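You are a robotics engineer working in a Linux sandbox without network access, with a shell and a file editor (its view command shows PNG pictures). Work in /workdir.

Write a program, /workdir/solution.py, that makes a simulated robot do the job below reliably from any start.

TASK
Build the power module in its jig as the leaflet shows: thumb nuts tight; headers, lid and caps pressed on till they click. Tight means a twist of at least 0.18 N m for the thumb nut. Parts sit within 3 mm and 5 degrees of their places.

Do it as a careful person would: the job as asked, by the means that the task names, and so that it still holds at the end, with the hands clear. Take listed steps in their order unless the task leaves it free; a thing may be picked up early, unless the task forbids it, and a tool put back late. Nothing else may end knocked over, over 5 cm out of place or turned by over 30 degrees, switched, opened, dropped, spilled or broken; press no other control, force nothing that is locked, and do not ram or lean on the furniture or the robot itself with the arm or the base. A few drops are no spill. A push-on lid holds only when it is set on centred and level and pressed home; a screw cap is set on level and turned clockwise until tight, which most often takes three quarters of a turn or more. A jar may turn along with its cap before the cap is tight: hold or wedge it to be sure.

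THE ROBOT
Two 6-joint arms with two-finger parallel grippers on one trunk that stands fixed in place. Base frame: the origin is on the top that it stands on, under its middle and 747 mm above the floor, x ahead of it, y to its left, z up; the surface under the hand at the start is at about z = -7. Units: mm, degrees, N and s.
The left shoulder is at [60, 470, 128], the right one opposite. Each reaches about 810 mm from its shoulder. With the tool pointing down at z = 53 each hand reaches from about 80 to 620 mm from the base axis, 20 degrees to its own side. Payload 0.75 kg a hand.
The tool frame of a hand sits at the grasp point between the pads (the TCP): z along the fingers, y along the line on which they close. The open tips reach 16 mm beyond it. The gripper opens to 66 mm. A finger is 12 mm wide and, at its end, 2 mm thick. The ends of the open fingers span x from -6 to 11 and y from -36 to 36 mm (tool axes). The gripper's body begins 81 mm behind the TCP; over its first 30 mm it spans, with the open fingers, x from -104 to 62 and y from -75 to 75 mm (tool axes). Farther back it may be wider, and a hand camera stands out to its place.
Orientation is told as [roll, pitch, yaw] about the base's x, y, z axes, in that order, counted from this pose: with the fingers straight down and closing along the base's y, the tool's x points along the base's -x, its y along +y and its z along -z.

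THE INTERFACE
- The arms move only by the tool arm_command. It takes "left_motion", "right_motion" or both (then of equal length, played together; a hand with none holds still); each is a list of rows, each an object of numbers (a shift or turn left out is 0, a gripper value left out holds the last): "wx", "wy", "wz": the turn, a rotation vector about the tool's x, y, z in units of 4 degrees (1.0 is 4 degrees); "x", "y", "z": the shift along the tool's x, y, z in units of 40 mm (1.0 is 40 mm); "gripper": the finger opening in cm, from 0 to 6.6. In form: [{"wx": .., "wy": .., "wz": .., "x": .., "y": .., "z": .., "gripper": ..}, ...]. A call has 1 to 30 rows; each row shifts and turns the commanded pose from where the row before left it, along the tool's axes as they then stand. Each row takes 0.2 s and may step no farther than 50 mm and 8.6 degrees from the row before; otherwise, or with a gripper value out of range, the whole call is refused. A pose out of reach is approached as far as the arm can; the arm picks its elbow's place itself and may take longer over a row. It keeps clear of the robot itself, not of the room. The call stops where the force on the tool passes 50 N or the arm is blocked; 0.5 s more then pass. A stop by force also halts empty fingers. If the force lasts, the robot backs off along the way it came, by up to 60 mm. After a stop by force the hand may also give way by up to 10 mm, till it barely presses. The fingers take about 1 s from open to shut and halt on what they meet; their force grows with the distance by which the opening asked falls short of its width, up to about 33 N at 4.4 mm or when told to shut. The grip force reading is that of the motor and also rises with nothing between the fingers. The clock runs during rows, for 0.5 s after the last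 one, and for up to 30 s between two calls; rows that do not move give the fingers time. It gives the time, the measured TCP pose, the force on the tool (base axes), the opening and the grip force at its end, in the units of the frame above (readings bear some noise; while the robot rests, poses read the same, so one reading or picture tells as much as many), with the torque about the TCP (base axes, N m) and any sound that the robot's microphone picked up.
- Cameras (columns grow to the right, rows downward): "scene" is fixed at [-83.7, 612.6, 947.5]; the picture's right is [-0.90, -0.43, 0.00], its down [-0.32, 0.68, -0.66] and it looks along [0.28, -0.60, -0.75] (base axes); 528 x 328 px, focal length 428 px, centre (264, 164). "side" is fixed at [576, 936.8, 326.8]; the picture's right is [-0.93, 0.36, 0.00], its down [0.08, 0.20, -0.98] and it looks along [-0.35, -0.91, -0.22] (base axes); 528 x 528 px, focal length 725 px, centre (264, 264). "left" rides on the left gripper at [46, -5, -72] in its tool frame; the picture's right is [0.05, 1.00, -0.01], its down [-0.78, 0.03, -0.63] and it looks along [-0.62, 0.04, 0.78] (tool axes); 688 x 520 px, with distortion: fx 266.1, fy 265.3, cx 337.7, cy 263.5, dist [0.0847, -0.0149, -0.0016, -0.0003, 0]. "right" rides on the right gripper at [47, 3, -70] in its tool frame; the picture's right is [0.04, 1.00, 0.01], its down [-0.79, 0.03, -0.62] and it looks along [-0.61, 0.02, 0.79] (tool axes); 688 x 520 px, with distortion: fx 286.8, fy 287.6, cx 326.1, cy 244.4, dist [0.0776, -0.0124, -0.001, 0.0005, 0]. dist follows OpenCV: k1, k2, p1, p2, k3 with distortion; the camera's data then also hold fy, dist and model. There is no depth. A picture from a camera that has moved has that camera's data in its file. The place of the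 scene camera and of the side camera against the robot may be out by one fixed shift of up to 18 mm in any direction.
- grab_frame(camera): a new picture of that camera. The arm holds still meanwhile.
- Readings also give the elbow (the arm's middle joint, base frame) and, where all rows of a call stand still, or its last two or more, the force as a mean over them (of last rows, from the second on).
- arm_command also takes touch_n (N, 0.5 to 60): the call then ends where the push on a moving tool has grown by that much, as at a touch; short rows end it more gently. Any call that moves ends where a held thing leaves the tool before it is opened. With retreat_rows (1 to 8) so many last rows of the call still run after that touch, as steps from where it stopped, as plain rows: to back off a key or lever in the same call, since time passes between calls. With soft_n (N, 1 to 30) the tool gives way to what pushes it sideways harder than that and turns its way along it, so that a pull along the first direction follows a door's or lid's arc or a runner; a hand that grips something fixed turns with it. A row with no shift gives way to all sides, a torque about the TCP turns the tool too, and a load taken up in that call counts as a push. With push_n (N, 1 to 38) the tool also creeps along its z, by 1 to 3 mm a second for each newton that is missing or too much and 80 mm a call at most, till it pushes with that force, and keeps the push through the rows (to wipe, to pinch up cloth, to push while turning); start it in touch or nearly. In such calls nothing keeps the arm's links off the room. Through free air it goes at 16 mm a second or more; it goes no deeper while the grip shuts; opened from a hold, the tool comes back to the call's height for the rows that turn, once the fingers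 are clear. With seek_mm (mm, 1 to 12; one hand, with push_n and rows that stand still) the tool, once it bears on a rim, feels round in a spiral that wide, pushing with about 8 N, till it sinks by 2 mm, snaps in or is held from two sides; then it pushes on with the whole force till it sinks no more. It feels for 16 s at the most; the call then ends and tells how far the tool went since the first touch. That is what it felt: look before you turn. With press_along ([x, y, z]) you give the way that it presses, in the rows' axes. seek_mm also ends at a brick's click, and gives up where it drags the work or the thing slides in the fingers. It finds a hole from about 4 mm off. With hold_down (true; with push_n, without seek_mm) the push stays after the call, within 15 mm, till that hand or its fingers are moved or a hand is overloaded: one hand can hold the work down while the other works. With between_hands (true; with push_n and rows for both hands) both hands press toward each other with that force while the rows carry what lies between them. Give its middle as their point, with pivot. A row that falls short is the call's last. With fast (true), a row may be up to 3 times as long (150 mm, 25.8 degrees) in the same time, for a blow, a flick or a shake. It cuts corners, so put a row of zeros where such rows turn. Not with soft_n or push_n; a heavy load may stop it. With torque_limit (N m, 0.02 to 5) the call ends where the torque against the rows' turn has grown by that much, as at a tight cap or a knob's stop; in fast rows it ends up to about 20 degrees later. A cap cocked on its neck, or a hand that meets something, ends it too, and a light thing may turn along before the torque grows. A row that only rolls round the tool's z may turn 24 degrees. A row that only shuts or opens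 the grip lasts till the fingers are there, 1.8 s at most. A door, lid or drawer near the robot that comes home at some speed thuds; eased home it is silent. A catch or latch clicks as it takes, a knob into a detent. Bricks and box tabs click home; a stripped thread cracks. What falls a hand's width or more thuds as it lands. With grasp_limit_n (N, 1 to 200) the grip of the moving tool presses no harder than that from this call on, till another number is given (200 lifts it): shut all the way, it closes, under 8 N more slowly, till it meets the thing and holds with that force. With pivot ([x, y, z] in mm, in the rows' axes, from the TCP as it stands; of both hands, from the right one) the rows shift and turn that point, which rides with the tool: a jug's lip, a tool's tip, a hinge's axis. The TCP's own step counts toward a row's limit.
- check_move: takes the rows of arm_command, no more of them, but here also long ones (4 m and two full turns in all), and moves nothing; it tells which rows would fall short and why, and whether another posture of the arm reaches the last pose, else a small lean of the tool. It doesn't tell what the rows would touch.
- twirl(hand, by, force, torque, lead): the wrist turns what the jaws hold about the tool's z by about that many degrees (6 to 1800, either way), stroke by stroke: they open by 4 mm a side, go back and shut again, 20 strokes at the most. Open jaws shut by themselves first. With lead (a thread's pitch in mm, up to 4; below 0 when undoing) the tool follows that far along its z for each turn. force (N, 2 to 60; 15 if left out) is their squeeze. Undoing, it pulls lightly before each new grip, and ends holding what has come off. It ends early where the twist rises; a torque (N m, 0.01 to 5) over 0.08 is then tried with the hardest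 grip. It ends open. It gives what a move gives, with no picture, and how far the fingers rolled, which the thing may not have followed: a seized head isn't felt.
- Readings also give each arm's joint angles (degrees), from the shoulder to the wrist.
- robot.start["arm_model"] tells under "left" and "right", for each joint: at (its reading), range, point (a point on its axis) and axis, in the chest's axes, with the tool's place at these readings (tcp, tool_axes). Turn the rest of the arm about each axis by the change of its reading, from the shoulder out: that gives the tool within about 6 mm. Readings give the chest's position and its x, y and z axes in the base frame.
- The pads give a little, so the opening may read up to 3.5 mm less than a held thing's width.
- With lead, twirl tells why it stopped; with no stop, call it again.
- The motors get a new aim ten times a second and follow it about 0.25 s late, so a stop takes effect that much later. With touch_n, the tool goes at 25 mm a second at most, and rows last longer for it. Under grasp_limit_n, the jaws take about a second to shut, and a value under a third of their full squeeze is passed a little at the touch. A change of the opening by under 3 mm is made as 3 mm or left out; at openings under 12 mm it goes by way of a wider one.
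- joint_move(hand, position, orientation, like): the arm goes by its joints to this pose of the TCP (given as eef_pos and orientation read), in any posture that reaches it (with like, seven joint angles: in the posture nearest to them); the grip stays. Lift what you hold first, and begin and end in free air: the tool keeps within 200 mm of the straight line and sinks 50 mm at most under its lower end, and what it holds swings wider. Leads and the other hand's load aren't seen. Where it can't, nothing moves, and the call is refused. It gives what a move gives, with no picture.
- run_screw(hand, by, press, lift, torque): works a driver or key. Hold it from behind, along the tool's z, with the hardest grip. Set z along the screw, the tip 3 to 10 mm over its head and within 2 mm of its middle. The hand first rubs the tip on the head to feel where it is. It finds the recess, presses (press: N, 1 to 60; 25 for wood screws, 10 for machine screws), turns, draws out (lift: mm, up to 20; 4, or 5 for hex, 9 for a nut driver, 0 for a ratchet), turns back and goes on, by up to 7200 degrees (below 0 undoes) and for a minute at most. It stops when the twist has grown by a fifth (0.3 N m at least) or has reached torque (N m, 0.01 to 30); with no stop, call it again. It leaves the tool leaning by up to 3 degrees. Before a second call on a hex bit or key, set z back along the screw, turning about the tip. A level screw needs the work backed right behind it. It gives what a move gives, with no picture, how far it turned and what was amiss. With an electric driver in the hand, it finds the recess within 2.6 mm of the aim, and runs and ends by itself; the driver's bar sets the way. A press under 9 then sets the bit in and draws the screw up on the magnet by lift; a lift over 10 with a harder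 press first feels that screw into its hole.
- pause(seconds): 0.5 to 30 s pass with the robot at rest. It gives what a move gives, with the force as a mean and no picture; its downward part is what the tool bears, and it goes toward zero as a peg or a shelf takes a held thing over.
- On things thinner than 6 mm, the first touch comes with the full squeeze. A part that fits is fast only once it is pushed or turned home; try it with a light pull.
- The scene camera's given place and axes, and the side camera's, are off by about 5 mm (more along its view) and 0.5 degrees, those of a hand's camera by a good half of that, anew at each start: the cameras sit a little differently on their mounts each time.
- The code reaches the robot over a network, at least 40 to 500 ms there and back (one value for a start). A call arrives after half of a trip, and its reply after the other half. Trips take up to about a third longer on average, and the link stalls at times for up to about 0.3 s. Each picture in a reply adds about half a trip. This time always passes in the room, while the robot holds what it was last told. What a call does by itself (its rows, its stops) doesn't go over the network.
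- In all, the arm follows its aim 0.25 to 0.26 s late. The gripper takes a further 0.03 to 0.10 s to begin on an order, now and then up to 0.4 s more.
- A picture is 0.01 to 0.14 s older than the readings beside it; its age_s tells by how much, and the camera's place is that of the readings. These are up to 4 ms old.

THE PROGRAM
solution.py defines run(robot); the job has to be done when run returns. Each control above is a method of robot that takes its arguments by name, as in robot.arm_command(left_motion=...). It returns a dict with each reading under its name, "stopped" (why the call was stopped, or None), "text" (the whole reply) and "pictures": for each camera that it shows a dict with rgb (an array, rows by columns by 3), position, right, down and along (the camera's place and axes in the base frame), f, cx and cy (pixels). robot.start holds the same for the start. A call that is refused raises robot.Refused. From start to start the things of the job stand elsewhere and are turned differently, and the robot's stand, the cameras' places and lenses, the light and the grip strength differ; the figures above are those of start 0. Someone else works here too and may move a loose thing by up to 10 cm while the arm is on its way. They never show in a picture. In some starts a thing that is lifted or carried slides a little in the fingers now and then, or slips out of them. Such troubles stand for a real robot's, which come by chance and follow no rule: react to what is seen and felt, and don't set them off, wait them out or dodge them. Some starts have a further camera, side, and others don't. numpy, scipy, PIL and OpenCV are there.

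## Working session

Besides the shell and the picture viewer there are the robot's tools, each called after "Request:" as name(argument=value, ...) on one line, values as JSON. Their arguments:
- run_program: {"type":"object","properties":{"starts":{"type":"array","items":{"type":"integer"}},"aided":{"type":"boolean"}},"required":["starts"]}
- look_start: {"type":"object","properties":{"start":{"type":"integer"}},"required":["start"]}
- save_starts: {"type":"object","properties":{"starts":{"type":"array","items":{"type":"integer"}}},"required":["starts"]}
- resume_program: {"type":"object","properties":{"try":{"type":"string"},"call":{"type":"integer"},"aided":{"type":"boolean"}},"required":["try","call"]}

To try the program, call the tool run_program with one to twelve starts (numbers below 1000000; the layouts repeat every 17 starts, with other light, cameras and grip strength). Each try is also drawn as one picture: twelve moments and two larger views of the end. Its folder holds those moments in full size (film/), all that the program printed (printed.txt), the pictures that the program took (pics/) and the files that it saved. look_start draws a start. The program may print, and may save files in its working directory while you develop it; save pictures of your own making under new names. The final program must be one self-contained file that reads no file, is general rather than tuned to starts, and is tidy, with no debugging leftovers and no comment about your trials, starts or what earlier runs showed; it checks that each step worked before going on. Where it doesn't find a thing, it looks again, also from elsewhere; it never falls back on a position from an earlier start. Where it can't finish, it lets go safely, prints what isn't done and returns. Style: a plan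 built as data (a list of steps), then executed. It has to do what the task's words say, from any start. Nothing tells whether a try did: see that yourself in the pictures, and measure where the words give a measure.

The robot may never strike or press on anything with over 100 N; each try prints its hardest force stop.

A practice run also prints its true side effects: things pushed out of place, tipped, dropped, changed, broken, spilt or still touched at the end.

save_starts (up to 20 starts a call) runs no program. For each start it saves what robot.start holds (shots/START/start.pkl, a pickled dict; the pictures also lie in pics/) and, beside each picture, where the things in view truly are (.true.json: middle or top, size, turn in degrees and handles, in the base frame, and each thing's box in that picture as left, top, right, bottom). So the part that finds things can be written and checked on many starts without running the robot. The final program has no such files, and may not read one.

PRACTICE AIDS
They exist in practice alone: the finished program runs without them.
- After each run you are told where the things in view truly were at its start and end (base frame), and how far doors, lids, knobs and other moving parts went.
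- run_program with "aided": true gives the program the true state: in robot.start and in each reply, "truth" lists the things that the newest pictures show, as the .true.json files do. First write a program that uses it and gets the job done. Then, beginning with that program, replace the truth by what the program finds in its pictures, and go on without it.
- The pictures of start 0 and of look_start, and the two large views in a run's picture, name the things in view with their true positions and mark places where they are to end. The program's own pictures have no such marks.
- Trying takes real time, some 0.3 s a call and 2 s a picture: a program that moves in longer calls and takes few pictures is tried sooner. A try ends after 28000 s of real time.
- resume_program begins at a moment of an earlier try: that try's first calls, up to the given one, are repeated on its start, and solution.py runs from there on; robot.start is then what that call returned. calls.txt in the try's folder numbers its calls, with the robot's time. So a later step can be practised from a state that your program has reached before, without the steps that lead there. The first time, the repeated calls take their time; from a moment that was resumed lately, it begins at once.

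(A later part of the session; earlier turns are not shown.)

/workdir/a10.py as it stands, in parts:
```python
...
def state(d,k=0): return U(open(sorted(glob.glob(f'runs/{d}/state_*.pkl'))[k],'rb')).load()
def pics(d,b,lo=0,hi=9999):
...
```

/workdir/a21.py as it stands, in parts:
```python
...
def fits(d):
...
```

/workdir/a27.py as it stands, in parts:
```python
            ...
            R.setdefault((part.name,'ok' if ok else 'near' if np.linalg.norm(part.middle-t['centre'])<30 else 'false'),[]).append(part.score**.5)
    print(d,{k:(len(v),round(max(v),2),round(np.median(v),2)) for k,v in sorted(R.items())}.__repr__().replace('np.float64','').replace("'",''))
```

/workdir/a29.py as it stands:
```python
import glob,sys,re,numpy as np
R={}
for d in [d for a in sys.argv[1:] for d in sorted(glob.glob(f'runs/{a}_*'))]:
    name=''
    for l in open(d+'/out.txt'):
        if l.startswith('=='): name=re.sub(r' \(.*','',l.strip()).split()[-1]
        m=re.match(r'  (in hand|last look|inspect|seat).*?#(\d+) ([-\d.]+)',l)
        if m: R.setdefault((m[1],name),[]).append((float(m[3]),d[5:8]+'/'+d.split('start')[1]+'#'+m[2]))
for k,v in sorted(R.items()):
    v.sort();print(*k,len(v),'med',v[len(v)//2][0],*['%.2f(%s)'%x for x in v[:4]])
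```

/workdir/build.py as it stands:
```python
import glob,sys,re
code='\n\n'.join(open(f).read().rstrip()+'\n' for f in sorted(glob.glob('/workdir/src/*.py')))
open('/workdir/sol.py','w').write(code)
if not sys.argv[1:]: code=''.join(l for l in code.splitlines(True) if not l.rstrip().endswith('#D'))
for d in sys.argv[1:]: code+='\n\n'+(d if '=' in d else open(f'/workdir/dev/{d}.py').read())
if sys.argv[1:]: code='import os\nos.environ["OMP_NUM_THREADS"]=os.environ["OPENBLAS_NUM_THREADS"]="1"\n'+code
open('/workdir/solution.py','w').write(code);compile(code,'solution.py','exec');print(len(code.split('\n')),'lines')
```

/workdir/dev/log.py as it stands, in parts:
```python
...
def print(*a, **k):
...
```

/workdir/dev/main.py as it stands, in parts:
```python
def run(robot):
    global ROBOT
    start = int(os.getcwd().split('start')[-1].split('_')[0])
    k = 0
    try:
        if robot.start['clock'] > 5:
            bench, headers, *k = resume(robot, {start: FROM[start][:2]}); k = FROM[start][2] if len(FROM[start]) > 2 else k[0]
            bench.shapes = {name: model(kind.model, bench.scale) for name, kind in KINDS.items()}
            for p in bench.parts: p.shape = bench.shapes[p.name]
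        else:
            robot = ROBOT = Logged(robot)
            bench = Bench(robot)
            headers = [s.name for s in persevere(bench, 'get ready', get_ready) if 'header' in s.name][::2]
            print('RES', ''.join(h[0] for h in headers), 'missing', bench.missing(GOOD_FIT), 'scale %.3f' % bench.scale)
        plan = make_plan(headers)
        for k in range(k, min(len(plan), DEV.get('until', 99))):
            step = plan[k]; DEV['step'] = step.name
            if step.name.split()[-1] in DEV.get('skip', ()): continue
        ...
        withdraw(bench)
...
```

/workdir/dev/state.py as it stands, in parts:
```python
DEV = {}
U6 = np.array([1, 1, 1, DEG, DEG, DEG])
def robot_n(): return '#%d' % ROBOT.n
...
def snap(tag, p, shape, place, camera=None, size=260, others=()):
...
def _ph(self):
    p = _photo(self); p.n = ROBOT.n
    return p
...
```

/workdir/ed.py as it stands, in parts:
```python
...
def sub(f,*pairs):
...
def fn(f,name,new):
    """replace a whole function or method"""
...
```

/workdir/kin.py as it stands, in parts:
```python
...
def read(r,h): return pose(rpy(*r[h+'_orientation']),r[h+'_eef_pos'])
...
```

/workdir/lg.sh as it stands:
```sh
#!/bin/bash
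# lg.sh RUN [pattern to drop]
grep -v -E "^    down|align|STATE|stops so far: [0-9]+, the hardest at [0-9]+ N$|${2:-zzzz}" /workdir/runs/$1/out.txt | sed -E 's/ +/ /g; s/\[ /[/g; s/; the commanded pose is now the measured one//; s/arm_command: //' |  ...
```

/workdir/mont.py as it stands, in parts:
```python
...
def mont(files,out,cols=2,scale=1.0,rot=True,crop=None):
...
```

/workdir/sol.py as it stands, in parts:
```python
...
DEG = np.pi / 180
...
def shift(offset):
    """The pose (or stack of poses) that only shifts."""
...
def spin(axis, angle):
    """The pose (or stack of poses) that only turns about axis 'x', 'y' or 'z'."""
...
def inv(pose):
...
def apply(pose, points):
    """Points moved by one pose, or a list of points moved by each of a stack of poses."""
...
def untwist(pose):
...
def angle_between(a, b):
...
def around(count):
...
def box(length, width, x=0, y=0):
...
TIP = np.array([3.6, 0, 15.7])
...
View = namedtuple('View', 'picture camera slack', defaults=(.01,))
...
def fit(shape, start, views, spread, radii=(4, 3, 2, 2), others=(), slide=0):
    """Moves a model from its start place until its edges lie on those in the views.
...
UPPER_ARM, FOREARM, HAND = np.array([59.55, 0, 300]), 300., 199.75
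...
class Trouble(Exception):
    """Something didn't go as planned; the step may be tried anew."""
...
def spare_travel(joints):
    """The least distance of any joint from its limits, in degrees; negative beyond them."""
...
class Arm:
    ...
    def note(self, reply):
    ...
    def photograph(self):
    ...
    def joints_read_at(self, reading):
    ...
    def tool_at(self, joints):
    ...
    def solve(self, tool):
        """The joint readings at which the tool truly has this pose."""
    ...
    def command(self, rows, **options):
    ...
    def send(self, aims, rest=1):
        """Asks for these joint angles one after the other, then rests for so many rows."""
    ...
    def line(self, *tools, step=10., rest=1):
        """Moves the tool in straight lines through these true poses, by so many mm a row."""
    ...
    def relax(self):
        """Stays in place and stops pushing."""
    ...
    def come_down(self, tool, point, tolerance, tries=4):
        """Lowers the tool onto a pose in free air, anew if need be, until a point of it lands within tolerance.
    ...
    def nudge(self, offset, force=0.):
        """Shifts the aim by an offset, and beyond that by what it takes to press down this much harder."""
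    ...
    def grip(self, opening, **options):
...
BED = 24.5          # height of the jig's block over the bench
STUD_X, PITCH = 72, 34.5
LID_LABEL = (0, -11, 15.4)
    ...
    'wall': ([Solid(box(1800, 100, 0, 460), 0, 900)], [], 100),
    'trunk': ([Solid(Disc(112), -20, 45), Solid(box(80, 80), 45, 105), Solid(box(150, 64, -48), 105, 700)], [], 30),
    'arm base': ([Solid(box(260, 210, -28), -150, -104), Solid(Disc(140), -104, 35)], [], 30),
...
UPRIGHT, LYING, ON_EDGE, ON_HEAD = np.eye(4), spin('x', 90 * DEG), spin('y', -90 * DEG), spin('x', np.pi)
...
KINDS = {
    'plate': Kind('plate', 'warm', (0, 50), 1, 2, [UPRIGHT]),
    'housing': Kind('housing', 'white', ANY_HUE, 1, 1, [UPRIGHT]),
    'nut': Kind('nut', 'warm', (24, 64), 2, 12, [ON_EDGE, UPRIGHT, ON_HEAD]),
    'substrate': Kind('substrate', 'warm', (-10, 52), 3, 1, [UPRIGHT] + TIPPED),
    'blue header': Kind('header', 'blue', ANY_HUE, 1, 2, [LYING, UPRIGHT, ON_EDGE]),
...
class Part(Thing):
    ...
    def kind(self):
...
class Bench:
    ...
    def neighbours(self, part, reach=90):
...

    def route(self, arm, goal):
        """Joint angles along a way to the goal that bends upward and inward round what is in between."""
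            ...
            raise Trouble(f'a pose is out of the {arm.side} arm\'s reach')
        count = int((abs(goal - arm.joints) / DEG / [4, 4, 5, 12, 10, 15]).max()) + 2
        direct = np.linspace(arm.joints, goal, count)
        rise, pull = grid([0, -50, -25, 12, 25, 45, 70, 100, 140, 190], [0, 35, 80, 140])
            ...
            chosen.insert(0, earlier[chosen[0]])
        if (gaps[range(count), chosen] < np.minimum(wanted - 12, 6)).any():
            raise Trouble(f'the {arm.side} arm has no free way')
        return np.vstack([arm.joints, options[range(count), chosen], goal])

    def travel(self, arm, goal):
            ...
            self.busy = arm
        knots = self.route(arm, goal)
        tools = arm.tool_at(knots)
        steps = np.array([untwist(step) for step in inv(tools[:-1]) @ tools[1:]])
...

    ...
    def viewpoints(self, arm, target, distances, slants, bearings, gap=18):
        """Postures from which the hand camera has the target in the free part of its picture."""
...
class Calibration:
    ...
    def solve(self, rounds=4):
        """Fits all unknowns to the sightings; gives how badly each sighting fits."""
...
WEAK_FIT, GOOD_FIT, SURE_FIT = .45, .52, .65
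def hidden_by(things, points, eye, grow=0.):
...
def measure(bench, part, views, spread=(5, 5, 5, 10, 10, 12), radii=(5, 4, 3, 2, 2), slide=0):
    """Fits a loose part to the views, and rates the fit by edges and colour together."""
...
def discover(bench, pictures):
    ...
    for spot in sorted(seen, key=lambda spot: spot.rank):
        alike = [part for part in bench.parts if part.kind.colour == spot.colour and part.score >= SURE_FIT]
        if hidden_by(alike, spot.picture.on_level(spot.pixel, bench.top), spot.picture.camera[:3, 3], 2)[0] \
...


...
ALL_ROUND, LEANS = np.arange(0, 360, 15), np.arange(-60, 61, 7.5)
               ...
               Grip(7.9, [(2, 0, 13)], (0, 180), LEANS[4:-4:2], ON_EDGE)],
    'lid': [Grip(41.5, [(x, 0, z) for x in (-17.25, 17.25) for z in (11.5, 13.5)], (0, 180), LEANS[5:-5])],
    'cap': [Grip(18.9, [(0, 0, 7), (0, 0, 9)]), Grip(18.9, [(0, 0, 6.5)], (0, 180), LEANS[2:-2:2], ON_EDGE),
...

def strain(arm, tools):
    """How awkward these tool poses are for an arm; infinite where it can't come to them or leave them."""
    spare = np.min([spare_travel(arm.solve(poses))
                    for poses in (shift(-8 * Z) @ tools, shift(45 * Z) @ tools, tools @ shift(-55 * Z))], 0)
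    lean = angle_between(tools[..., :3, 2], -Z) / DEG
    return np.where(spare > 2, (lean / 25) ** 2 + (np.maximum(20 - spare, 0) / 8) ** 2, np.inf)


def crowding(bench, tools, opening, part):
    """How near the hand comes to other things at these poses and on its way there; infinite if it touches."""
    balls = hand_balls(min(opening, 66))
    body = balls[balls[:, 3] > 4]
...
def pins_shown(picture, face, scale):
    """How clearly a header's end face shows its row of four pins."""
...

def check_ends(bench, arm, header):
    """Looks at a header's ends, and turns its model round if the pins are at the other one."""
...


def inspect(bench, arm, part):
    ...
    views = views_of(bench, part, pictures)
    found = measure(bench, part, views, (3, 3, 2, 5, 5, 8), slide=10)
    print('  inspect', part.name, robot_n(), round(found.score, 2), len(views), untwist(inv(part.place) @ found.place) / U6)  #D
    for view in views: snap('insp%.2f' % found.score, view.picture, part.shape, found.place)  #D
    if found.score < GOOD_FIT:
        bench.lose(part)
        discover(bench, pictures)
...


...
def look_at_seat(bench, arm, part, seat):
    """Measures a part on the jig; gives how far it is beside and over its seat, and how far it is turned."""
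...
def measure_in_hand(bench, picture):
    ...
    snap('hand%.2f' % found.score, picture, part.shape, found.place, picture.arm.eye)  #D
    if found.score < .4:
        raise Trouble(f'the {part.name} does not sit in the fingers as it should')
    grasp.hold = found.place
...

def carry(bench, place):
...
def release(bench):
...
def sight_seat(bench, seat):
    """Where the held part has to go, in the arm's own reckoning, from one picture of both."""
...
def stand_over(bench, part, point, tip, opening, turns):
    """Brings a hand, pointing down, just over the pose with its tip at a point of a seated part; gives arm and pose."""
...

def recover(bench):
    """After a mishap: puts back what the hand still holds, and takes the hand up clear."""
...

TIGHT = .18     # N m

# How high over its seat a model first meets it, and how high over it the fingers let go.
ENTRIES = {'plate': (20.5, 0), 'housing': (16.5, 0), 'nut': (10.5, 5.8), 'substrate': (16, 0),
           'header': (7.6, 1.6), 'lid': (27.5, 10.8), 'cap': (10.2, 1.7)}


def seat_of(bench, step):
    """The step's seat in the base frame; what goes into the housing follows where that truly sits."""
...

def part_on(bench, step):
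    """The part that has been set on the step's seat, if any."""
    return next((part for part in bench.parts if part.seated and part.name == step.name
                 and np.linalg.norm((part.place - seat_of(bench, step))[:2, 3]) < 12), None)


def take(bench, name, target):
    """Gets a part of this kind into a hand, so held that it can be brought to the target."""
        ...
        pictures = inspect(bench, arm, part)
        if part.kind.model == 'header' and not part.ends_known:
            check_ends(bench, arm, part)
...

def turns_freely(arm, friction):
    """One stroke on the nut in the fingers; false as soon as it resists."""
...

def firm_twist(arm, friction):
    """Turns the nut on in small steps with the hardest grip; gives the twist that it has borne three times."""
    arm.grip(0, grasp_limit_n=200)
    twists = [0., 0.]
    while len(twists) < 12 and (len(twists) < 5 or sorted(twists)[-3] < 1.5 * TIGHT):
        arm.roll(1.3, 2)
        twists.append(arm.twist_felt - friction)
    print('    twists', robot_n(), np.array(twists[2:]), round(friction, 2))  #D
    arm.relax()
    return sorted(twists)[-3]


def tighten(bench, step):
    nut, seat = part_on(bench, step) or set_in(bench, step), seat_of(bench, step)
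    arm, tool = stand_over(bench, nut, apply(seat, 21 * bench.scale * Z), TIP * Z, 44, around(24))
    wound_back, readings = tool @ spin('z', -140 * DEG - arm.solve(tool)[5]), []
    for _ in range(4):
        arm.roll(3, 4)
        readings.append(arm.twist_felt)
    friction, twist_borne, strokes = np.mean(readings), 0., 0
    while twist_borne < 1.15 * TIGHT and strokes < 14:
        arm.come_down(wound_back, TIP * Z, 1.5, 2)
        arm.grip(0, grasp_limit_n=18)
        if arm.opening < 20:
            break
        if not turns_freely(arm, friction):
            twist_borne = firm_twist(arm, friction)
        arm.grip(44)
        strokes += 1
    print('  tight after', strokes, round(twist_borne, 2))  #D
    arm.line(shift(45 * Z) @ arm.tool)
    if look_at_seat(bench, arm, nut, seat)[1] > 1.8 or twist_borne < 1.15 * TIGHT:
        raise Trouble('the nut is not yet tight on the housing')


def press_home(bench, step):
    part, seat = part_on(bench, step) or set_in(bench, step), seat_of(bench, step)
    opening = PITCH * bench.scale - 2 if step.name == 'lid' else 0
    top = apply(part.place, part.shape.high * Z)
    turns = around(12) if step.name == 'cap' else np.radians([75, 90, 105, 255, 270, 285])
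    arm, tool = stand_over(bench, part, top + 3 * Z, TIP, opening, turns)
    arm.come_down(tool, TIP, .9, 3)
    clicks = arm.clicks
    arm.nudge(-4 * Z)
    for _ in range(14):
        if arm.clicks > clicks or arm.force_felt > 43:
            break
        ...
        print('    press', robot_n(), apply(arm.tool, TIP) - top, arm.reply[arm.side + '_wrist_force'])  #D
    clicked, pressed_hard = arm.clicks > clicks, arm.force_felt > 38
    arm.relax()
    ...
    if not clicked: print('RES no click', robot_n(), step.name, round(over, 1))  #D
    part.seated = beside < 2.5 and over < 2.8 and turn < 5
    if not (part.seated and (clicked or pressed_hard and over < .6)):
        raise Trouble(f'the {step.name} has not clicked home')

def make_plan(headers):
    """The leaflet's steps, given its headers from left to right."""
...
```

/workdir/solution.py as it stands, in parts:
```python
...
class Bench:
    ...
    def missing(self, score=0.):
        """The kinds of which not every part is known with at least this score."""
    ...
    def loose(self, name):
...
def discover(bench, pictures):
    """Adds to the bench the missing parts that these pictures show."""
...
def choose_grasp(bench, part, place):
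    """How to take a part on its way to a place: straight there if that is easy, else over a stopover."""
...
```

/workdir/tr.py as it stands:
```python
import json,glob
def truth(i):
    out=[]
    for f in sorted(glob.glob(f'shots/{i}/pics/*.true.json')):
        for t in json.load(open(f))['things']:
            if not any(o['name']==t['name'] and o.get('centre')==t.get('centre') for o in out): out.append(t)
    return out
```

View /workdir/v/m.png

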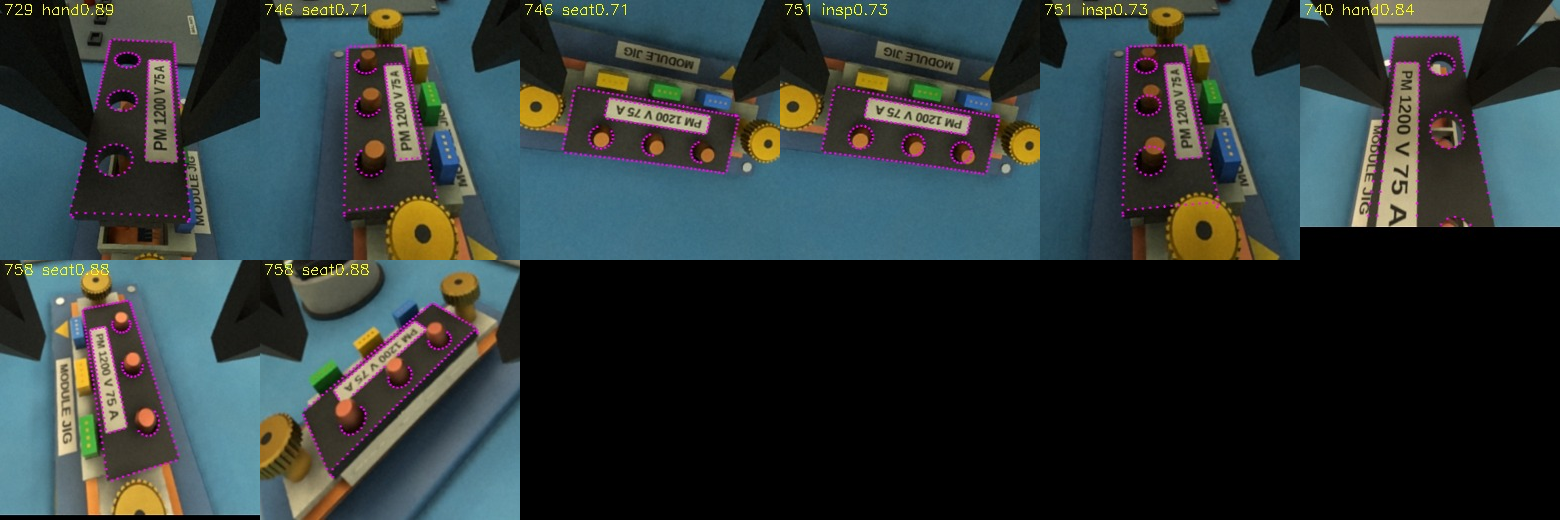

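```bash
cd /workdir; cat > /tmp/e1.py <<'EOF'
from ed import *
fn(80,'strain','''
def strain(arm, tools):
    """How awkward these tool poses are for an arm; infinite where it can't come to them or leave them."""
    poses = np.array([shift(-8 * Z) @ tools, shift(45 * Z) @ tools, tools @ shift(-55 * Z)])
    shoulder = arm.shoulder[:2, 3]
    reach, corner = poses[..., :2, 3] - HAND * poses[..., :2, 2] - shoulder, [TRUNK_FRONT, 0] - shoulder
    nearest = np.minimum(reach @ corner / (reach ** 2).sum(-1), 1)[..., None] * reach
    spare = np.minimum(spare_travel(arm.solve(poses)), (np.linalg.norm(nearest - corner, axis=-1) - 55) / 2).min(0)
    lean = angle_between(tools[..., :3, 2], -Z) / DEG
    return np.where(spare > 2, (lean / 25) ** 2 + (np.maximum(20 - spare, 0) / 8) ** 2, np.inf)
''')
sub(50,"STUD_X, PITCH","TRUNK_FRONT = 27\nSTUD_X, PITCH","box(150, 64, -48)","box(150, 64, TRUNK_FRONT - 75)")
sub(80,"for x in (-17.25, 17.25) for z in (11.5, 13.5)], (0, 180), LEANS[5:-5])],",
       "for x in (-17.25, 17.25, -46, 46) for z in (12.5, 14.5)], (0, 180), LEANS[5:-5])],")
sub(60,"""        if (gaps[range(count), chosen] < np.minimum(wanted - 12, 6)).any():
""","""        if (gaps[range(count), chosen] < np.minimum(np.minimum(wanted - 12, 6), gaps[0, 0] - 1 + 5 * from_start)).any():
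""","""        knots = self.route(arm, goal)
""","""        try:
            knots = self.route(arm, arm.joints, goal)
        except Trouble:
            knots = np.vstack([self.route(arm, arm.joints, self.PARKED), self.route(arm, self.PARKED, goal)])
""","def route(self, arm, goal):","def route(self, arm, start, goal):","abs(goal - arm.joints) / DEG / [4","abs(goal - start) / DEG / [4",
"np.linspace(arm.joints, goal, count)","np.linspace(start, goal, count)","np.vstack([arm.joints, options","np.vstack([start, options")
fn(40,'wiggle','''
    def wiggle(self, angle):
        """Rocks the wrist by so many degrees to all sides, so that a held part slips off the ledge that it bears on."""
        aim, star = self.joints_read_at(self.aim), np.repeat(3 * around(7), 2)
        self.send([*(aim + angle * DEG * np.c_[0 * star, 0 * star, 0 * star, np.cos(star), np.sin(star), np.sin(2 * star)]), aim])
''')
fn(40,'roll','''
    def roll(self, angle):
        """Turns the hand clockwise about its own axis by so many degrees."""
        count = int(np.ceil(abs(angle) / 23))
        self.aim = self.aim @ spin('z', angle * DEG)
        self.command([{'wz': angle / count / 4}] * count)
''')
fn(85,'lower','''
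def lower(grasp, seat, entry, guided):
    """Lowers the held part bit by bit into its seat; gives the height over it that was reached.

    Where it stalls too early, but below the height from which its seat guides it, it is wiggled.
    """
    def height():
        return (grasp.arm.tool @ grasp.hold - seat)[2, 3]

    arm, asked = grasp.arm, height()
    while height() > entry.goal + 1:
        before, travel = height(), min(height() - entry.goal + 1.5, 5)
        arm.nudge(-travel * Z)
        asked -= travel
        print('    at', robot_n(), untwist(inv(seat) @ grasp.arm.tool @ grasp.hold) / U6, grasp.arm.reply[grasp.arm.side + '_wrist_force'], round(height() - asked, 1))  #D
        if before - height() < .45 * travel:
            stalled = height()
            if entry.enough < stalled < guided:
                ease = max(stalled - asked - 3, 0)
                arm.nudge(ease * Z)
                asked += ease
                for angle in (.85, 1.4):
                    if stalled - height() < .6:
                        arm.wiggle(angle)
                        print('    at', robot_n(), untwist(inv(seat) @ grasp.arm.tool @ grasp.hold) / U6, grasp.arm.reply[grasp.arm.side + '_wrist_force'], 'wiggled')  #D
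            if stalled - height() < .6:
                break
    return height()
''')
fn(85,'insert','''
def insert(bench, seat, entry):
    """Lowers the held part into its seat, until it may be let go."""
    grasp, arm = bench.held, bench.held.arm
    carry(bench, shift((entry.first - entry.goal + 20) * Z) @ grasp.target)
    for attempt, beside in enumerate(.8 * np.array([0 * X, 0 * X, X, -X, Y, -Y, 0 * X])):
        aim = sight_seat(bench, seat)
        arm.come_down(shift(beside + (entry.first + 3) * Z) @ aim @ inv(grasp.hold), grasp.hold[:3, 3], .45, 5)
        height = lower(grasp, aim, entry, entry.first + (-3.5 if attempt < 5 else 3))
        if height <= entry.enough:
            return
        arm.nudge(10 * Z)
        arm.line(shift((entry.first + 9 - height) * Z) @ arm.tool, step=5)
    raise Trouble(f'the {grasp.part.name} does not go into its seat')
''')
sub(85,"if found.score < .4:\n        raise Trouble(f'the {part.name} does not sit","if found.score < .45:\n        raise Trouble(f'the {part.name} does not sit",
"def recover(bench):",'''def touch_top(bench, part):
    """Sets a hand's fingertips on top of a part on the jig; gives the arm and the point that they are meant to touch."""
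    opening = PITCH * bench.scale - 2 if part.name == 'lid' else 0
    top = apply(part.place, part.shape.high * Z)
    turns = around(12) if part.name == 'cap' else np.radians([75, 90, 105, 255, 270, 285])
    arm, tool = stand_over(bench, part, top + 3 * Z, TIP, opening, turns)
    arm.come_down(tool, TIP, .9, 3)
    arm.nudge(-4 * Z)
    return arm, top


def shove(bench, part, place):
    """Drags a flat part the last few millimetres to its place, under a light press."""
    arm = touch_top(bench, part)[0]
    arm.nudge(-Z, 3)
    goal = apply(arm.tool, TIP) + (place - part.place)[:3, 3]
    for _ in range(6):
        rest = (goal - apply(arm.tool, TIP)) * [1, 1, 0]
        if np.linalg.norm(rest) > .4:
            arm.nudge(rest)
            print('    shove', robot_n(), goal - apply(arm.tool, TIP), arm.reply[arm.side + '_wrist_force'])  #D
    arm.relax()
    arm.line(shift(30 * Z) @ arm.tool)


def recover(bench):''')
sub(90,"""# How high over its seat a model first meets it, and how high over it the fingers let go.
ENTRIES = {'plate': (20.5, 0), 'housing': (16.5, 0), 'nut': (10.5, 5.8), 'substrate': (16, 0),
           'header': (7.6, 1.6), 'lid': (27.5, 10.8), 'cap': (10.2, 1.7)}
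""","""# Heights of a model over its seat: where it first meets it, where it is brought, and where it may be let go if it stalls.
Entry = namedtuple('Entry', 'first goal enough')
ENTRIES = {'plate': (20.5, 0, 1.6), 'housing': (16.5, 0, 1.6), 'nut': (10.5, 5.8, 7.4), 'substrate': (16, 0, 1.6),
           'header': (7.6, 1.6, 3.2), 'lid': (27.5, 12, 16), 'cap': (10.2, 1.7, 3.3)}
""")
fn(90,'part_on','''
def part_on(bench, step):
    """The part of the step's kind that is on its seat, rightly or not, if any."""
    return next((part for part in bench.parts if part.name == step.name
                 and np.linalg.norm((part.place - seat_of(bench, step))[:2, 3]) < 6), None)
''')
fn(90,'set_in','''
def sits_right(bench, part, seat, entry):
    """Whether a part is seen to lie in its seat; a lid that lies just beside it is shoved there."""
    beside, over, turn = look_at_seat(bench, bench.busy, part, seat)
    if part.name == 'lid' and 1.2 < beside < 6 and over < 6:
        shove(bench, part, seat)
        beside, over, turn = look_at_seat(bench, bench.busy, part, seat)
    return beside < 2.2 and over < entry.goal + 1.8 and turn < 4 + 2 * entry.goal


def set_in(bench, step):
    entry = Entry(*np.multiply(ENTRIES[KINDS[step.name].model], bench.scale))
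    part, seat = part_on(bench, step), seat_of(bench, step)
    if not (part and (part.seated or sits_right(bench, part, seat, entry))):
        part = take(bench, step.name, shift(entry.goal * Z) @ seat).part
        part.failures += 1
        insert(bench, seat, entry)
        release(bench)
        if not sits_right(bench, part, seat, entry):
            raise Trouble(f'the {step.name} does not sit right')
    part.seated = True
    return part
''')
fn(90,'turns_freely','''
def turn_until_snug(arm, friction, free_turn):
    """One stroke on the nut in the fingers, in short steps beyond its free turn; true as soon as it resists."""
    turned_by = 0
    while turned_by < STROKE:
        angle = 90 if turned_by + 90 < free_turn else 22.5
        arm.roll(angle)
        turned_by += angle
        if arm.twist_felt > friction + .1:
            print('    snug', robot_n(), round(arm.twist_felt - friction, 2), 'beyond free', round(turned_by - free_turn))  #D
            return True
    return False
''')
fn(90,'firm_twist','''
def firm_twist(arm, friction):
    """Turns the nut in the fingers on in small steps; gives the twist that it has borne three times."""
    twists = [0., 0., 0.]
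    while len(twists) < 24 and sorted(twists)[-3] < 1.5 * TIGHT:
        arm.roll(1.5)
        twists.append(arm.twist_felt - friction)
    print('    twists', robot_n(), np.array(twists[3:]), round(friction, 2))  #D
    return sorted(twists)[-3]
''')
fn(90,'tighten','''
def tighten(bench, step):
    nut, seat = set_in(bench, step), seat_of(bench, step)
    free_turn = ((nut.place - seat)[2, 3] - 1.3) * 360 / THREAD_PITCH
    arm, tool = stand_over(bench, nut, apply(seat, 21 * bench.scale * Z), TIP * Z, 44, around(24))
    wound_back, readings = tool @ spin('z', -140 * DEG - arm.solve(tool)[5]), []
    for _ in range(4):
        arm.roll(3)
        readings.append(arm.twist_felt)
    friction, twist_borne, snug = np.mean(readings), 0., False
    for strokes in range(16):
        arm.come_down(wound_back, TIP * Z, 1.5, 2)
        arm.grip(0, grasp_limit_n=200 if snug else 20)
        if arm.opening < 20:
            break
        if snug:
            twist_borne = firm_twist(arm, friction)
        snug = twist_borne > .08 if snug else turn_until_snug(arm, friction, free_turn - strokes * STROKE)
        arm.relax()
        arm.grip(44)
        if twist_borne > 1.15 * TIGHT:
            break
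    print('  tight after', strokes, round(twist_borne, 2))  #D
    arm.line(shift(45 * Z) @ arm.tool)
    if look_at_seat(bench, arm, nut, seat)[1] > 1.8 or twist_borne < 1.15 * TIGHT:
        raise Trouble('the nut is not yet tight on the housing')
''')
sub(90,"TIGHT = .18     # N m\n","TIGHT = .18         # N m\nTHREAD_PITCH = 1.\nSTROKE = 270        # degrees that the wrist turns a nut in one grip\n",
"""    part, seat = part_on(bench, step) or set_in(bench, step), seat_of(bench, step)
    opening = PITCH * bench.scale - 2 if step.name == 'lid' else 0
    top = apply(part.place, part.shape.high * Z)
    turns = around(12) if step.name == 'cap' else np.radians([75, 90, 105, 255, 270, 285])
    arm, tool = stand_over(bench, part, top + 3 * Z, TIP, opening, turns)
    arm.come_down(tool, TIP, .9, 3)
    clicks = arm.clicks
    arm.nudge(-4 * Z)
""","""    part, seat = set_in(bench, step), seat_of(bench, step)
    heard = {arm: arm.clicks for arm in bench.arms}
    arm, top = touch_top(bench, part)
""","if arm.clicks > clicks or","if arm.clicks > heard[arm] or","= arm.clicks > clicks,","= arm.clicks > heard[arm],",
"part.kind.model == 'header' and not","part.kind.model in ('header', 'cap') and not")
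fn(82,'check_ends','''
def top_shown(picture, part, end, scale):
    """How clearly a picture shows the top of a header or cap at this end; sure from 2 on."""
    view = View(picture, picture.camera)
    seen, reverse = [fit(part.shape, place, [view], (1, 1, .5, 1, 1, 2), (4, 3, 2)) for place in (end, end @ part.flip)]
    if part.name == 'cap':
        return 1.2 + 10 * (seen.score - reverse.score)
    return pins_shown(picture, seen.place @ shift(part.shape.high * Z), scale)


def check_ends(bench, arm, part):
    """Looks at a part's ends, and turns its model round if its top is at the other one."""
    ends, signs = (part.place, part.place @ part.flip), [1.2, 1.2]
    postures = bench.viewpoints(arm, part.middle, (115, 135, 160), (0, 35, 50), around(16), 12)
    eyes = (arm.tool_at(postures) @ arm.eye)[:, :3, 3]
    others = [*bench.fixtures.values(), *bench.neighbours(part)]
    for index, end in enumerate(ends):
        face = end @ shift(part.shape.high * Z)
        askew = angle_between(eyes - face[:3, 3], face[:3, 2])
        effort = np.linalg.norm(eyes - face[:3, 3], axis=1) / 40 + 4 * askew + .4 * abs(postures - arm.joints).max(1)
        choice = next((k for k in np.argsort(effort) if askew[k] < 62 * DEG and not hidden_by(others, face[None, :3, 3], eyes[k], 1)[0]), None)
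        if choice is not None and max(signs) < 2:
            bench.travel(arm, postures[choice])
            signs[index] = top_shown(arm.photograph(), part, end, bench.scale)
            snap('end%.1f' % signs[index], DEV['picture'], part.shape, end)  #D
    print('  ends', np.array(signs))  #D
    part.place, part.ends_known = ends[np.argmax(signs)], max(signs) > 2
''')
fn(50,'flipped','''
    def flip(self):
        """The move, in its own axes, that changes its ends."""
        return shift(self.shape.high * Z) @ ON_HEAD
''')
sub(75,"if part.kind.colour == spot.colour and part.score >= SURE_FIT]","if part.kind.colour == spot.colour and part.score >= SURE_FIT and not part.seated]")
EOF
PYTHONPATH=. python3 /tmp/e1.py; sed -i 's/p = _photo(self); p.n = ROBOT.n/p = DEV["picture"] = _photo(self); p.n = ROBOT.n/' dev/log.py; grep -n flipped src/*; python3 build.py log state main "DEV.update(tries=4)"; python3 -m pyflakes sol.py 2>&1 | grep -v -E "robot_n|U6|snap|DEV" | head; grep -h "  ends" runs/01[89]*/out.txt | sed 's/np.float64//g' | awk '{gsub(/[][(),]/,""); printf "%.1f/%.1f ", $2,$3}'
```

```text
2060 lines
python3.13: No module named pyflakes
8.2/1.2 5.5/1.2 8.4/1.2 2.6/1.2 3.9/1.2 8.3/1.2 9.6/1.2 0.3/6.6 3.1/1.2 9.6/1.2 7.4/1.2 8.8/1.2 11.4/1.2 3.5/1.2 14.1/1.2 7.3/1.2 6.4/1.2 5.9/1.2 4.6/1.2 7.9/1.2 1.2/0.4 3.0/1.2 5.6/1.2 7.8/1.2 3.1/1.2 5.5/1.2 8.7/1.2 3.8/1.2 7.2/1.2 7.2/1.2 0.4/4.9 10.0/1.2 6.4/1.2 5.2/1.2 0.8/4.3 11.5/1.2 5.7/1.2 0.1/5.4 8.7/1.2 0.2/4.9 0.4/4.4 
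```

```bash
cd /workdir; python3 - <<'EOF'
s=open('dev/main.py').read()
s=s.replace("""            for p in bench.parts: p.shape = bench.shapes[p.name]
""","""            for p in bench.parts: p.shape = bench.shapes[p.name]
            if 'patch' in DEV:
                for a in bench.arms: a.note(robot.start); a.relax()
                exec(DEV['patch'], globals(), dict(bench=bench, step=make_plan(headers)[k]))
""")
open('dev/main.py','w').write(s)
EOF
grep -E "STATE|^==" runs/019_start9/out.txt | tail -2; python3 build.py log state main "FROM={9:('019',$(grep STATE runs/019_start9/out.txt | tail -1 | cut -d' ' -f2))};DEV.update(tries=3,patch='bench.loose(\"lid\")[0].place=seat_of(bench,step);bench.busy=bench.arms[0]')"
```

```text
STATE 703 clock 1035.0 cpu 51
== 15 set in the lid (0, 6.2, 13.2)
2063 lines
```

Request:
resume_program(try="019_start9", call=746)

```text
start 9: the program ran to its end; ended at 1162 s after 50 calls; force stops 0; side effects: none; picture: runs/020_start9/film.png
truly, at the start (base frame, mm): copper base plate middle [191.0, 296.0, 7.0], turned -69.0 degrees; module housing middle [416.0, -7.0, -1.0], turned -107.0 degrees; chip substrate middle [329.0, -297.0, 15.0], turned -171.0 degrees; chip substrate middle [260.0, -196.0, 15.0], turned -36.0 degrees; chip substrate middle [325.0, -232.0, 15.0], turned 62.0 degrees; thumb nut middle [407.0, 121.0, 4.0], turned 49.0 degrees; thumb nut middle [248.0, -332.0, 10.0], turned 72.0 degrees; blue signal header middle [477.0, -108.0, -5.0], turned -3.0 degrees; green signal header middle [519.0, -179.0, -5.0], turned 163.0 degrees; yellow signal header middle [136.0, -244.0, -5.0], turned -32.0 degrees; module lid middle [116.0, 88.0, -1.0], turned 153.0 degrees; terminal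 cap middle [213.0, -190.0, 0.0], turned -76.0 degrees; terminal cap middle [411.0, -284.0, 4.0], turned -22.0 degrees; terminal cap middle [445.0, -320.0, 4.0], turned -21.0 degrees
truly, at the end (base frame, mm): copper base plate middle [274.0, 24.0, 17.0], turned -83.0 degrees; module housing middle [274.0, 24.0, 27.0], turned -83.0 degrees; chip substrate middle [285.0, -7.0, 37.0], turned -83.0 degrees; chip substrate middle [277.0, 58.0, 37.0], turned -83.0 degrees; chip substrate middle [281.0, 25.0, 37.0], turned -83.0 degrees; thumb nut middle [266.0, 92.0, 41.0], turned 48.0 degrees; thumb nut middle [282.0, -44.0, 41.0], turned -136.0 degrees; blue signal header middle [251.0, 55.0, 39.0], turned 97.0 degrees; green signal header middle [255.0, 22.0, 39.0], turned -83.0 degrees; yellow signal header middle [259.0, -11.0, 39.0], turned -83.0 degrees; module lid middle [280.0, 25.0, 35.0], turned -82.0 degrees; terminal cap middle [213.0, -190.0, 0.0], turned -76.0 degrees; terminal cap middle [411.0, -284.0, 4.0], turned -22.0 degrees; terminal cap middle [445.0, -320.0, 4.0], turned -21.0 degrees; leaflet middle [579.0, 111.0, 124.0], turned -82.0 degrees
RES crash Traceback (most recent call last):
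  File "solution.py", line 2055, in run
    persevere(bench, step, step.action, step)
    ~~~~~~~~~^^^^^^^^^^^^^^^^^^^^^^^^^^^^^^^^
  File "solution.py", line 1940, in persevere
    return action(bench, *arguments)
  File "solution.py", line 1835, in set_in
    part = take(bench, step.name, shift(entry.goal * Z) @ seat).part
           ~~~~^^^^^^^^^^^^^^^^^^^^^^^^^^^^^^^^^^^^^^^^^^^^^^^^
  File "solution.py", line 1810, in take
    check_ends(bench, arm, part)
    ~~~~~~~~~~^^^^^^^^^^^^^^^^^^
  File "solution.py", line 1526, in check_ends
    snap('end%.1f' % signs[index], DEV['picture'], part.shape, end)  #D
                                   ~~~^^^^^^^^^^^
KeyError: 'picture'
```

```bash
cd /workdir; ./lg.sh 020_start9 | head -24; sed -i 's/p = _photo(self); p.n = ROBOT.n/p = DEV["picture"] = _photo(self); p.n = ROBOT.n/' dev/state.py; python3 build.py log state main "DEV.update(tries=4)"; grep -c 'DEV\["picture"\]' solution.py
cat > a30.py <<'EOF'
"""grasp choice for every part in its step's state"""
from a10 import *
for d in [d[5:] for a in sys.argv[1:] for d in sorted(glob.glob(f'runs/{a}'))]:
    if not glob.glob(f'runs/{d}/state_*'): continue
    b,h,k=state(d,0);out=[];t0=time.time()
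    if b.missing():
        import a23;discover(b,a23.pics(d,b,4,int(sorted(glob.glob(f'runs/{d}/state_*.pkl'))[0][-8:-4])))
    for step in make_plan(h):
        if step.action is not set_in: continue
        seat=seat_of(b,step);tg=shift(ENTRIES[KINDS[step.name].model][1]*b.scale*Z)@seat
        part=min(b.loose(step.name),key=lambda p:np.linalg.norm(p.middle-tg[:3,3]))
        g=choose_grasp(b,part,tg);out.append(step.name[:3]+(':NONE' if not g else ':%.0f%s'%(g.cost,'' if g.final else '*')))
        part.place,part.seated=seat,True
    print(d,'%.0fs'%(time.time()-t0),*out)
EOF
python3 a30.py '018_*' 019_start7 019_start9 & python3 a30.py '019_start1?'; wait
```

```text
== 15 set in the lid (0, 6.2, 13.2)
 seat lid #709 0.88 367 [-0.6 2.08 1.51 -0.21 0.14 0.02]
 shove #717 [-2.13 -0.84 -1.39] [3.9, -4.6, 12.0]
 shove #718 [-2.15 -0.84 -1.37] [5.1, -3.8, 12.7]
 shove #719 [-2.17 -0.87 -1.34] [5.6, -4.3, 13.2]
 shove #720 [-2.09 -0.87 -1.31] [5.8, -4.4, 13.4]
 shove #721 [-1.91 -0.87 -1.29] [5.8, -2.6, 13.0]
 shove #722 [-1.81 -0.87 -1.29] [5.1, -0.8, 12.7]
 seat lid #729 0.9 367 [0.17 -0.36 1.4 -0.27 -0.04 1.06]
== 16 press home the lid (0, 6.2, 13.2)
 press #736 [0.59 -0.5 0.79] [4.2, -6.6, 14.0]
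 press #737 [0.67 -0.41 0.74] [3.7, -6.4, 16.6]
 press #738 [0.58 -0.24 0.64] [4.1, -7.1, 20.6]
 #739 joint_move: heard: snap
 press #739 [0.64 0.16 -0.31] [3.5, -4.4, 23.1]
 seat lid #746 0.9 364 [-0.06 -0.05 0.14 -0.28 0.04 1.36]
== 17 set in the cap (-34.5, 14.7, 30.5)
 inspect cap #751 0.55 2 [0.32 0.17 1.08 -1.15 2.7 0.01]
RES crash Traceback (most recent call last):
 File "solution.py", line 2055, in run
 persevere(bench, step, step.action, step)
 ~~~~~~~~~^^^^^^^^^^^^^^^^^^^^^^^^^^^^^^^^
 File "solution.py", line 1940, in persevere
 return action(bench, *arguments)
2063 lines
1
019_start10 10s pla:4 hou:5 nut:11 nut:14* sub:5 sub:4 sub:4 blu:15 gre:17* yel:16* lid:5 cap:5 cap:5 cap:4
019_start11 10s pla:4 hou:4 nut:11 nut:14* sub:4 sub:4 sub:4 blu:17* yel:10 gre:22* lid:4 cap:5 cap:5 cap:5
019_start12 11s pla:4 hou:4 nut:12 nut:11 sub:5 sub:4 sub:4 blu:15 gre:12 yel:19* lid:4 cap:4 cap:5 cap:4
019_start13 7s pla:4 hou:4 nut:11 nut:11 sub:5 sub:5 sub:5 blu:17* gre:16* yel:17* lid:4 cap:5 cap:5 cap:4
019_start14 10s pla:4 hou:4 nut:11 nut:14* sub:4 sub:4 sub:4 blu:13 gre:18* yel:16* lid:4 cap:4 cap:5 cap:4
019_start15 18s pla:4 hou:4 nut:11 nut:14* sub:4 sub:4 sub:4 blu:21* gre:16* yel:15 lid:6 cap:5 cap:4 cap:4
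019_start16 11s pla:5 hou:4 nut:12 nut:10 sub:4 sub:5 sub:5 blu:12 gre:19* yel:20* lid:5 cap:5 cap:5 cap:5
019_start17 19s pla:4 hou:4 nut:14* nut:12 sub:4 sub:4 sub:7 blu:16* gre:18* yel:20* lid:5 cap:5 cap:7 cap:5
019_start18 16s pla:4 hou:4 nut:11 nut:14* sub:4 sub:5 sub:4 blu:21* gre:16* yel:17* lid:4 cap:4 cap:5 cap:4
018_start0 14s pla:4 hou:4 nut:14* nut:12 sub:4 sub:4 sub:7 blu:17* gre:17* yel:20* lid:5 cap:5 cap:7 cap:5
018_start1 11s pla:4 hou:4 nut:11 nut:14* sub:4 sub:5 sub:4 blu:21* gre:16* yel:16* lid:4 cap:4 cap:5 cap:4
018_start2 16s pla:4 hou:4 nut:14* nut:11 sub:4 sub:4 sub:4 blu:24* gre:19* yel:16* lid:4 cap:4 cap:4 cap:4
018_start3 8s pla:4 hou:5 nut:12 nut:13 sub:4 sub:4 sub:4 blu:16* gre:19* yel:9 lid:5 cap:4 cap:5 cap:4
018_start4 18s pla:4 hou:6 nut:15* nut:11 sub:4 sub:4 sub:4 blu:21* gre:19* yel:17* lid:5 cap:4 cap:5 cap:5
018_start6 15s pla:4 hou:4 nut:11 nut:12 sub:4 sub:5 sub:4 blu:21* gre:17* yel:17* lid:5 cap:5 cap:4 cap:4
019_start7 17s pla:4 hou:4 nut:11 nut:13 sub:4 sub:5 sub:4 blu:18* gre:20* yel:18* lid:4 cap:4 cap:5 cap:9
019_start9 15s pla:4 hou:5 nut:11 nut:13 sub:4 sub:4 sub:4 blu:17* gre:17* yel:17* lid:4 cap:12 cap:4 cap:4
```

```bash
cd /workdir; cat tl.py; python3 tl.py 020_start9 7 24
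```

```text
"""tl.py RUN lo hi : tool tip per call, in jig frame"""
from a10 import *
d,lo,hi=sys.argv[1],int(sys.argv[2]),int(sys.argv[3])
b=state(d)[0];L=calls('runs/'+d);J=b.fixtures['jig'].place
n0=int(sorted(glob.glob(f'runs/{d}/state_*.pkl'))[0][-8:-4]) if L[0][2]['clock']>5 else 0
for n in range(lo,min(hi+1,len(L)+n0)):
    name,kw,r=L[n-n0]
    if name=='grab_frame' or 'refused' in r: continue
    side=kw.get('hand') or ('left' if 'left_motion' in kw else 'right');a=b.arms[side=='right'];a.note(r)
    rows=kw.get(side+'_motion',[]);what='J' if name=='joint_move' else 'g%.0f'%(rows[0]['gripper']*10) if 'gripper' in rows[0] else 'r%d'%len(rows)
    print(n,side[0],what,apply(inv(J)@a.tool,TIP*Z).round(1),'lean %.1f'%(angle_between(a.tool[:3,2],-Z)/DEG),'j5 %.0f'%(a.joints[5]/DEG),a.opening,r[side+'_wrist_force'],'%.2f'%a.twist_felt)Traceback (most recent call last):
  File "/workdir/tl.py", line 7, in <module>
    name,kw,r=L[n-n0]
              ~^^^^^^
IndexError: list index out of range
```

```bash
cd /workdir; python3 tl.py 020_start9 711 726
```

```text
712 l r14 [ 1.5 13.1 98.7] lean 0.6 j5 -56 66.0 [-5.5, 10.7, -1.7] -0.06
713 l g31 [ 1.6 13.5 98.5] lean 0.6 j5 -56 31.0 [-3.3, 9.8, -0.3] -0.09
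714 l r3 [-0.  10.6 68.1] lean 0.4 j5 -56 31.0 [1.8, -1.1, 3.3] -0.07
715 l J [ 1.8 12.5 66.8] lean 0.5 j5 -56 31.0 [-5.2, 9.7, 0.0] 0.07
716 l J [ 0.4 11.5 55. ] lean 0.4 j5 -56 31.0 [1.6, -2.0, 2.9] -0.06
717 l J [ 1.2 11.7 52.6] lean 0.5 j5 -56 31.2 [1.3, -2.5, 6.2] -0.05
718 l J [ 1.3 11.8 52.5] lean 0.5 j5 -56 31.2 [1.3, 0.0, 9.9] -0.09
719 l J [ 1.3 11.9 52.4] lean 0.6 j5 -56 31.2 [3.9, -4.6, 12.0] -0.09
720 l J [ 1.3 11.9 52.4] lean 0.7 j5 -57 31.2 [5.1, -3.8, 12.7] -0.09
721 l J [ 1.3 12.  52.4] lean 0.7 j5 -57 31.2 [5.6, -4.3, 13.2] -0.08
722 l J [ 1.3 11.9 52.4] lean 0.8 j5 -57 31.2 [5.8, -4.4, 13.4] -0.14
723 l J [ 1.2 11.7 52.3] lean 0.9 j5 -58 31.2 [5.8, -2.6, 13.0] -0.17
724 l J [ 1.2 11.6 52.3] lean 0.9 j5 -58 31.2 [5.1, -0.8, 12.7] -0.13
725 l J [ 1.1 11.5 52.6] lean 0.9 j5 -58 31.2 [-0.9, 4.3, -1.0] 0.01
726 l r5 [ 3.6 12.7 87.5] lean 1.4 j5 -58 31.0 [-0.2, 0.1, -4.1] 0.05
```

```bash
cd /workdir; python3 - <<'EOF'
import glob,cv2
from mont import mont
F=sorted(glob.glob('runs/020_start9/snaps/*.jpg'),key=lambda f:int(f.split('/')[-1].split('_')[1]))
mont([cv2.imread(f) for f in F[:8]],'v/m.png',4,1.45,False)
EOF
```

```text
(no output)
```

View /workdir/v/m.png

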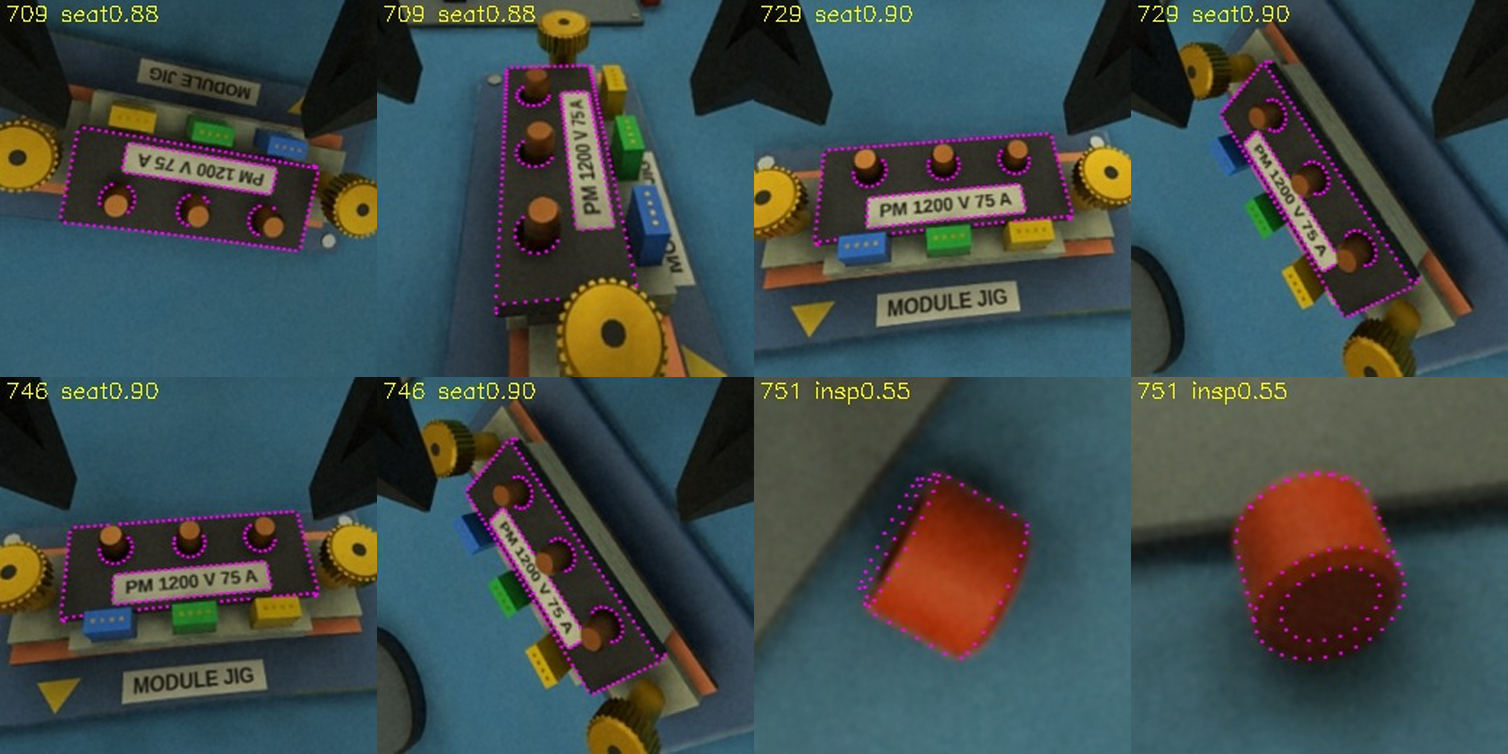

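```bash
cd /workdir; cat > /tmp/e1.py <<'EOF'
from ed import *
sub(82,"""    found = measure(bench, part, views, (3, 3, 2, 5, 5, 8), slide=10)
""","""    fits = []
    for part.place in (part.place, part.place @ part.flip) if part.name == 'cap' else [part.place]:
        fits.append(measure(bench, part, views, (3, 3, 2, 5, 5, 8), slide=10))
    found = max(fits, key=lambda found: found.score)
""")
sub(82,"""    fits = []
    for part.place in (part.place, part.place @ part.flip) if part.name == 'cap' else [part.place]:
        fits.append(measure(bench, part, views, (3, 3, 2, 5, 5, 8), slide=10))
    found = max(fits, key=lambda found: found.score)
""","""    found = measure(bench, part, views, (3, 3, 2, 5, 5, 8), slide=10)
    if part.name == 'cap' and not part.ends_known:
        part.place = part.place @ part.flip
        found = max(found, measure(bench, part, views, (3, 3, 2, 5, 5, 8), slide=10), key=lambda found: found.score)
""")
sub(90,"""    part.seated = beside < 2.5 and over < 2.8 and turn < 5
    if not (part.seated and (clicked or pressed_hard and over < .6)):
""","""    part.seated = beside < 2.5 and turn < 5 and (clicked and over < 2.5 or pressed_hard and over < .6)
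    if not part.seated:
""")
EOF
PYTHONPATH=. python3 /tmp/e1.py; python3 build.py log state main "FROM={9:('019',703)};DEV.update(tries=3,until=19,patch='l=bench.loose(\"lid\")[0];l.place=seat_of(bench,step)@shift([-.6,2.1,1.5]);l.seated=True;bench.busy=bench.arms[0]')"
```

```text
2066 lines
```

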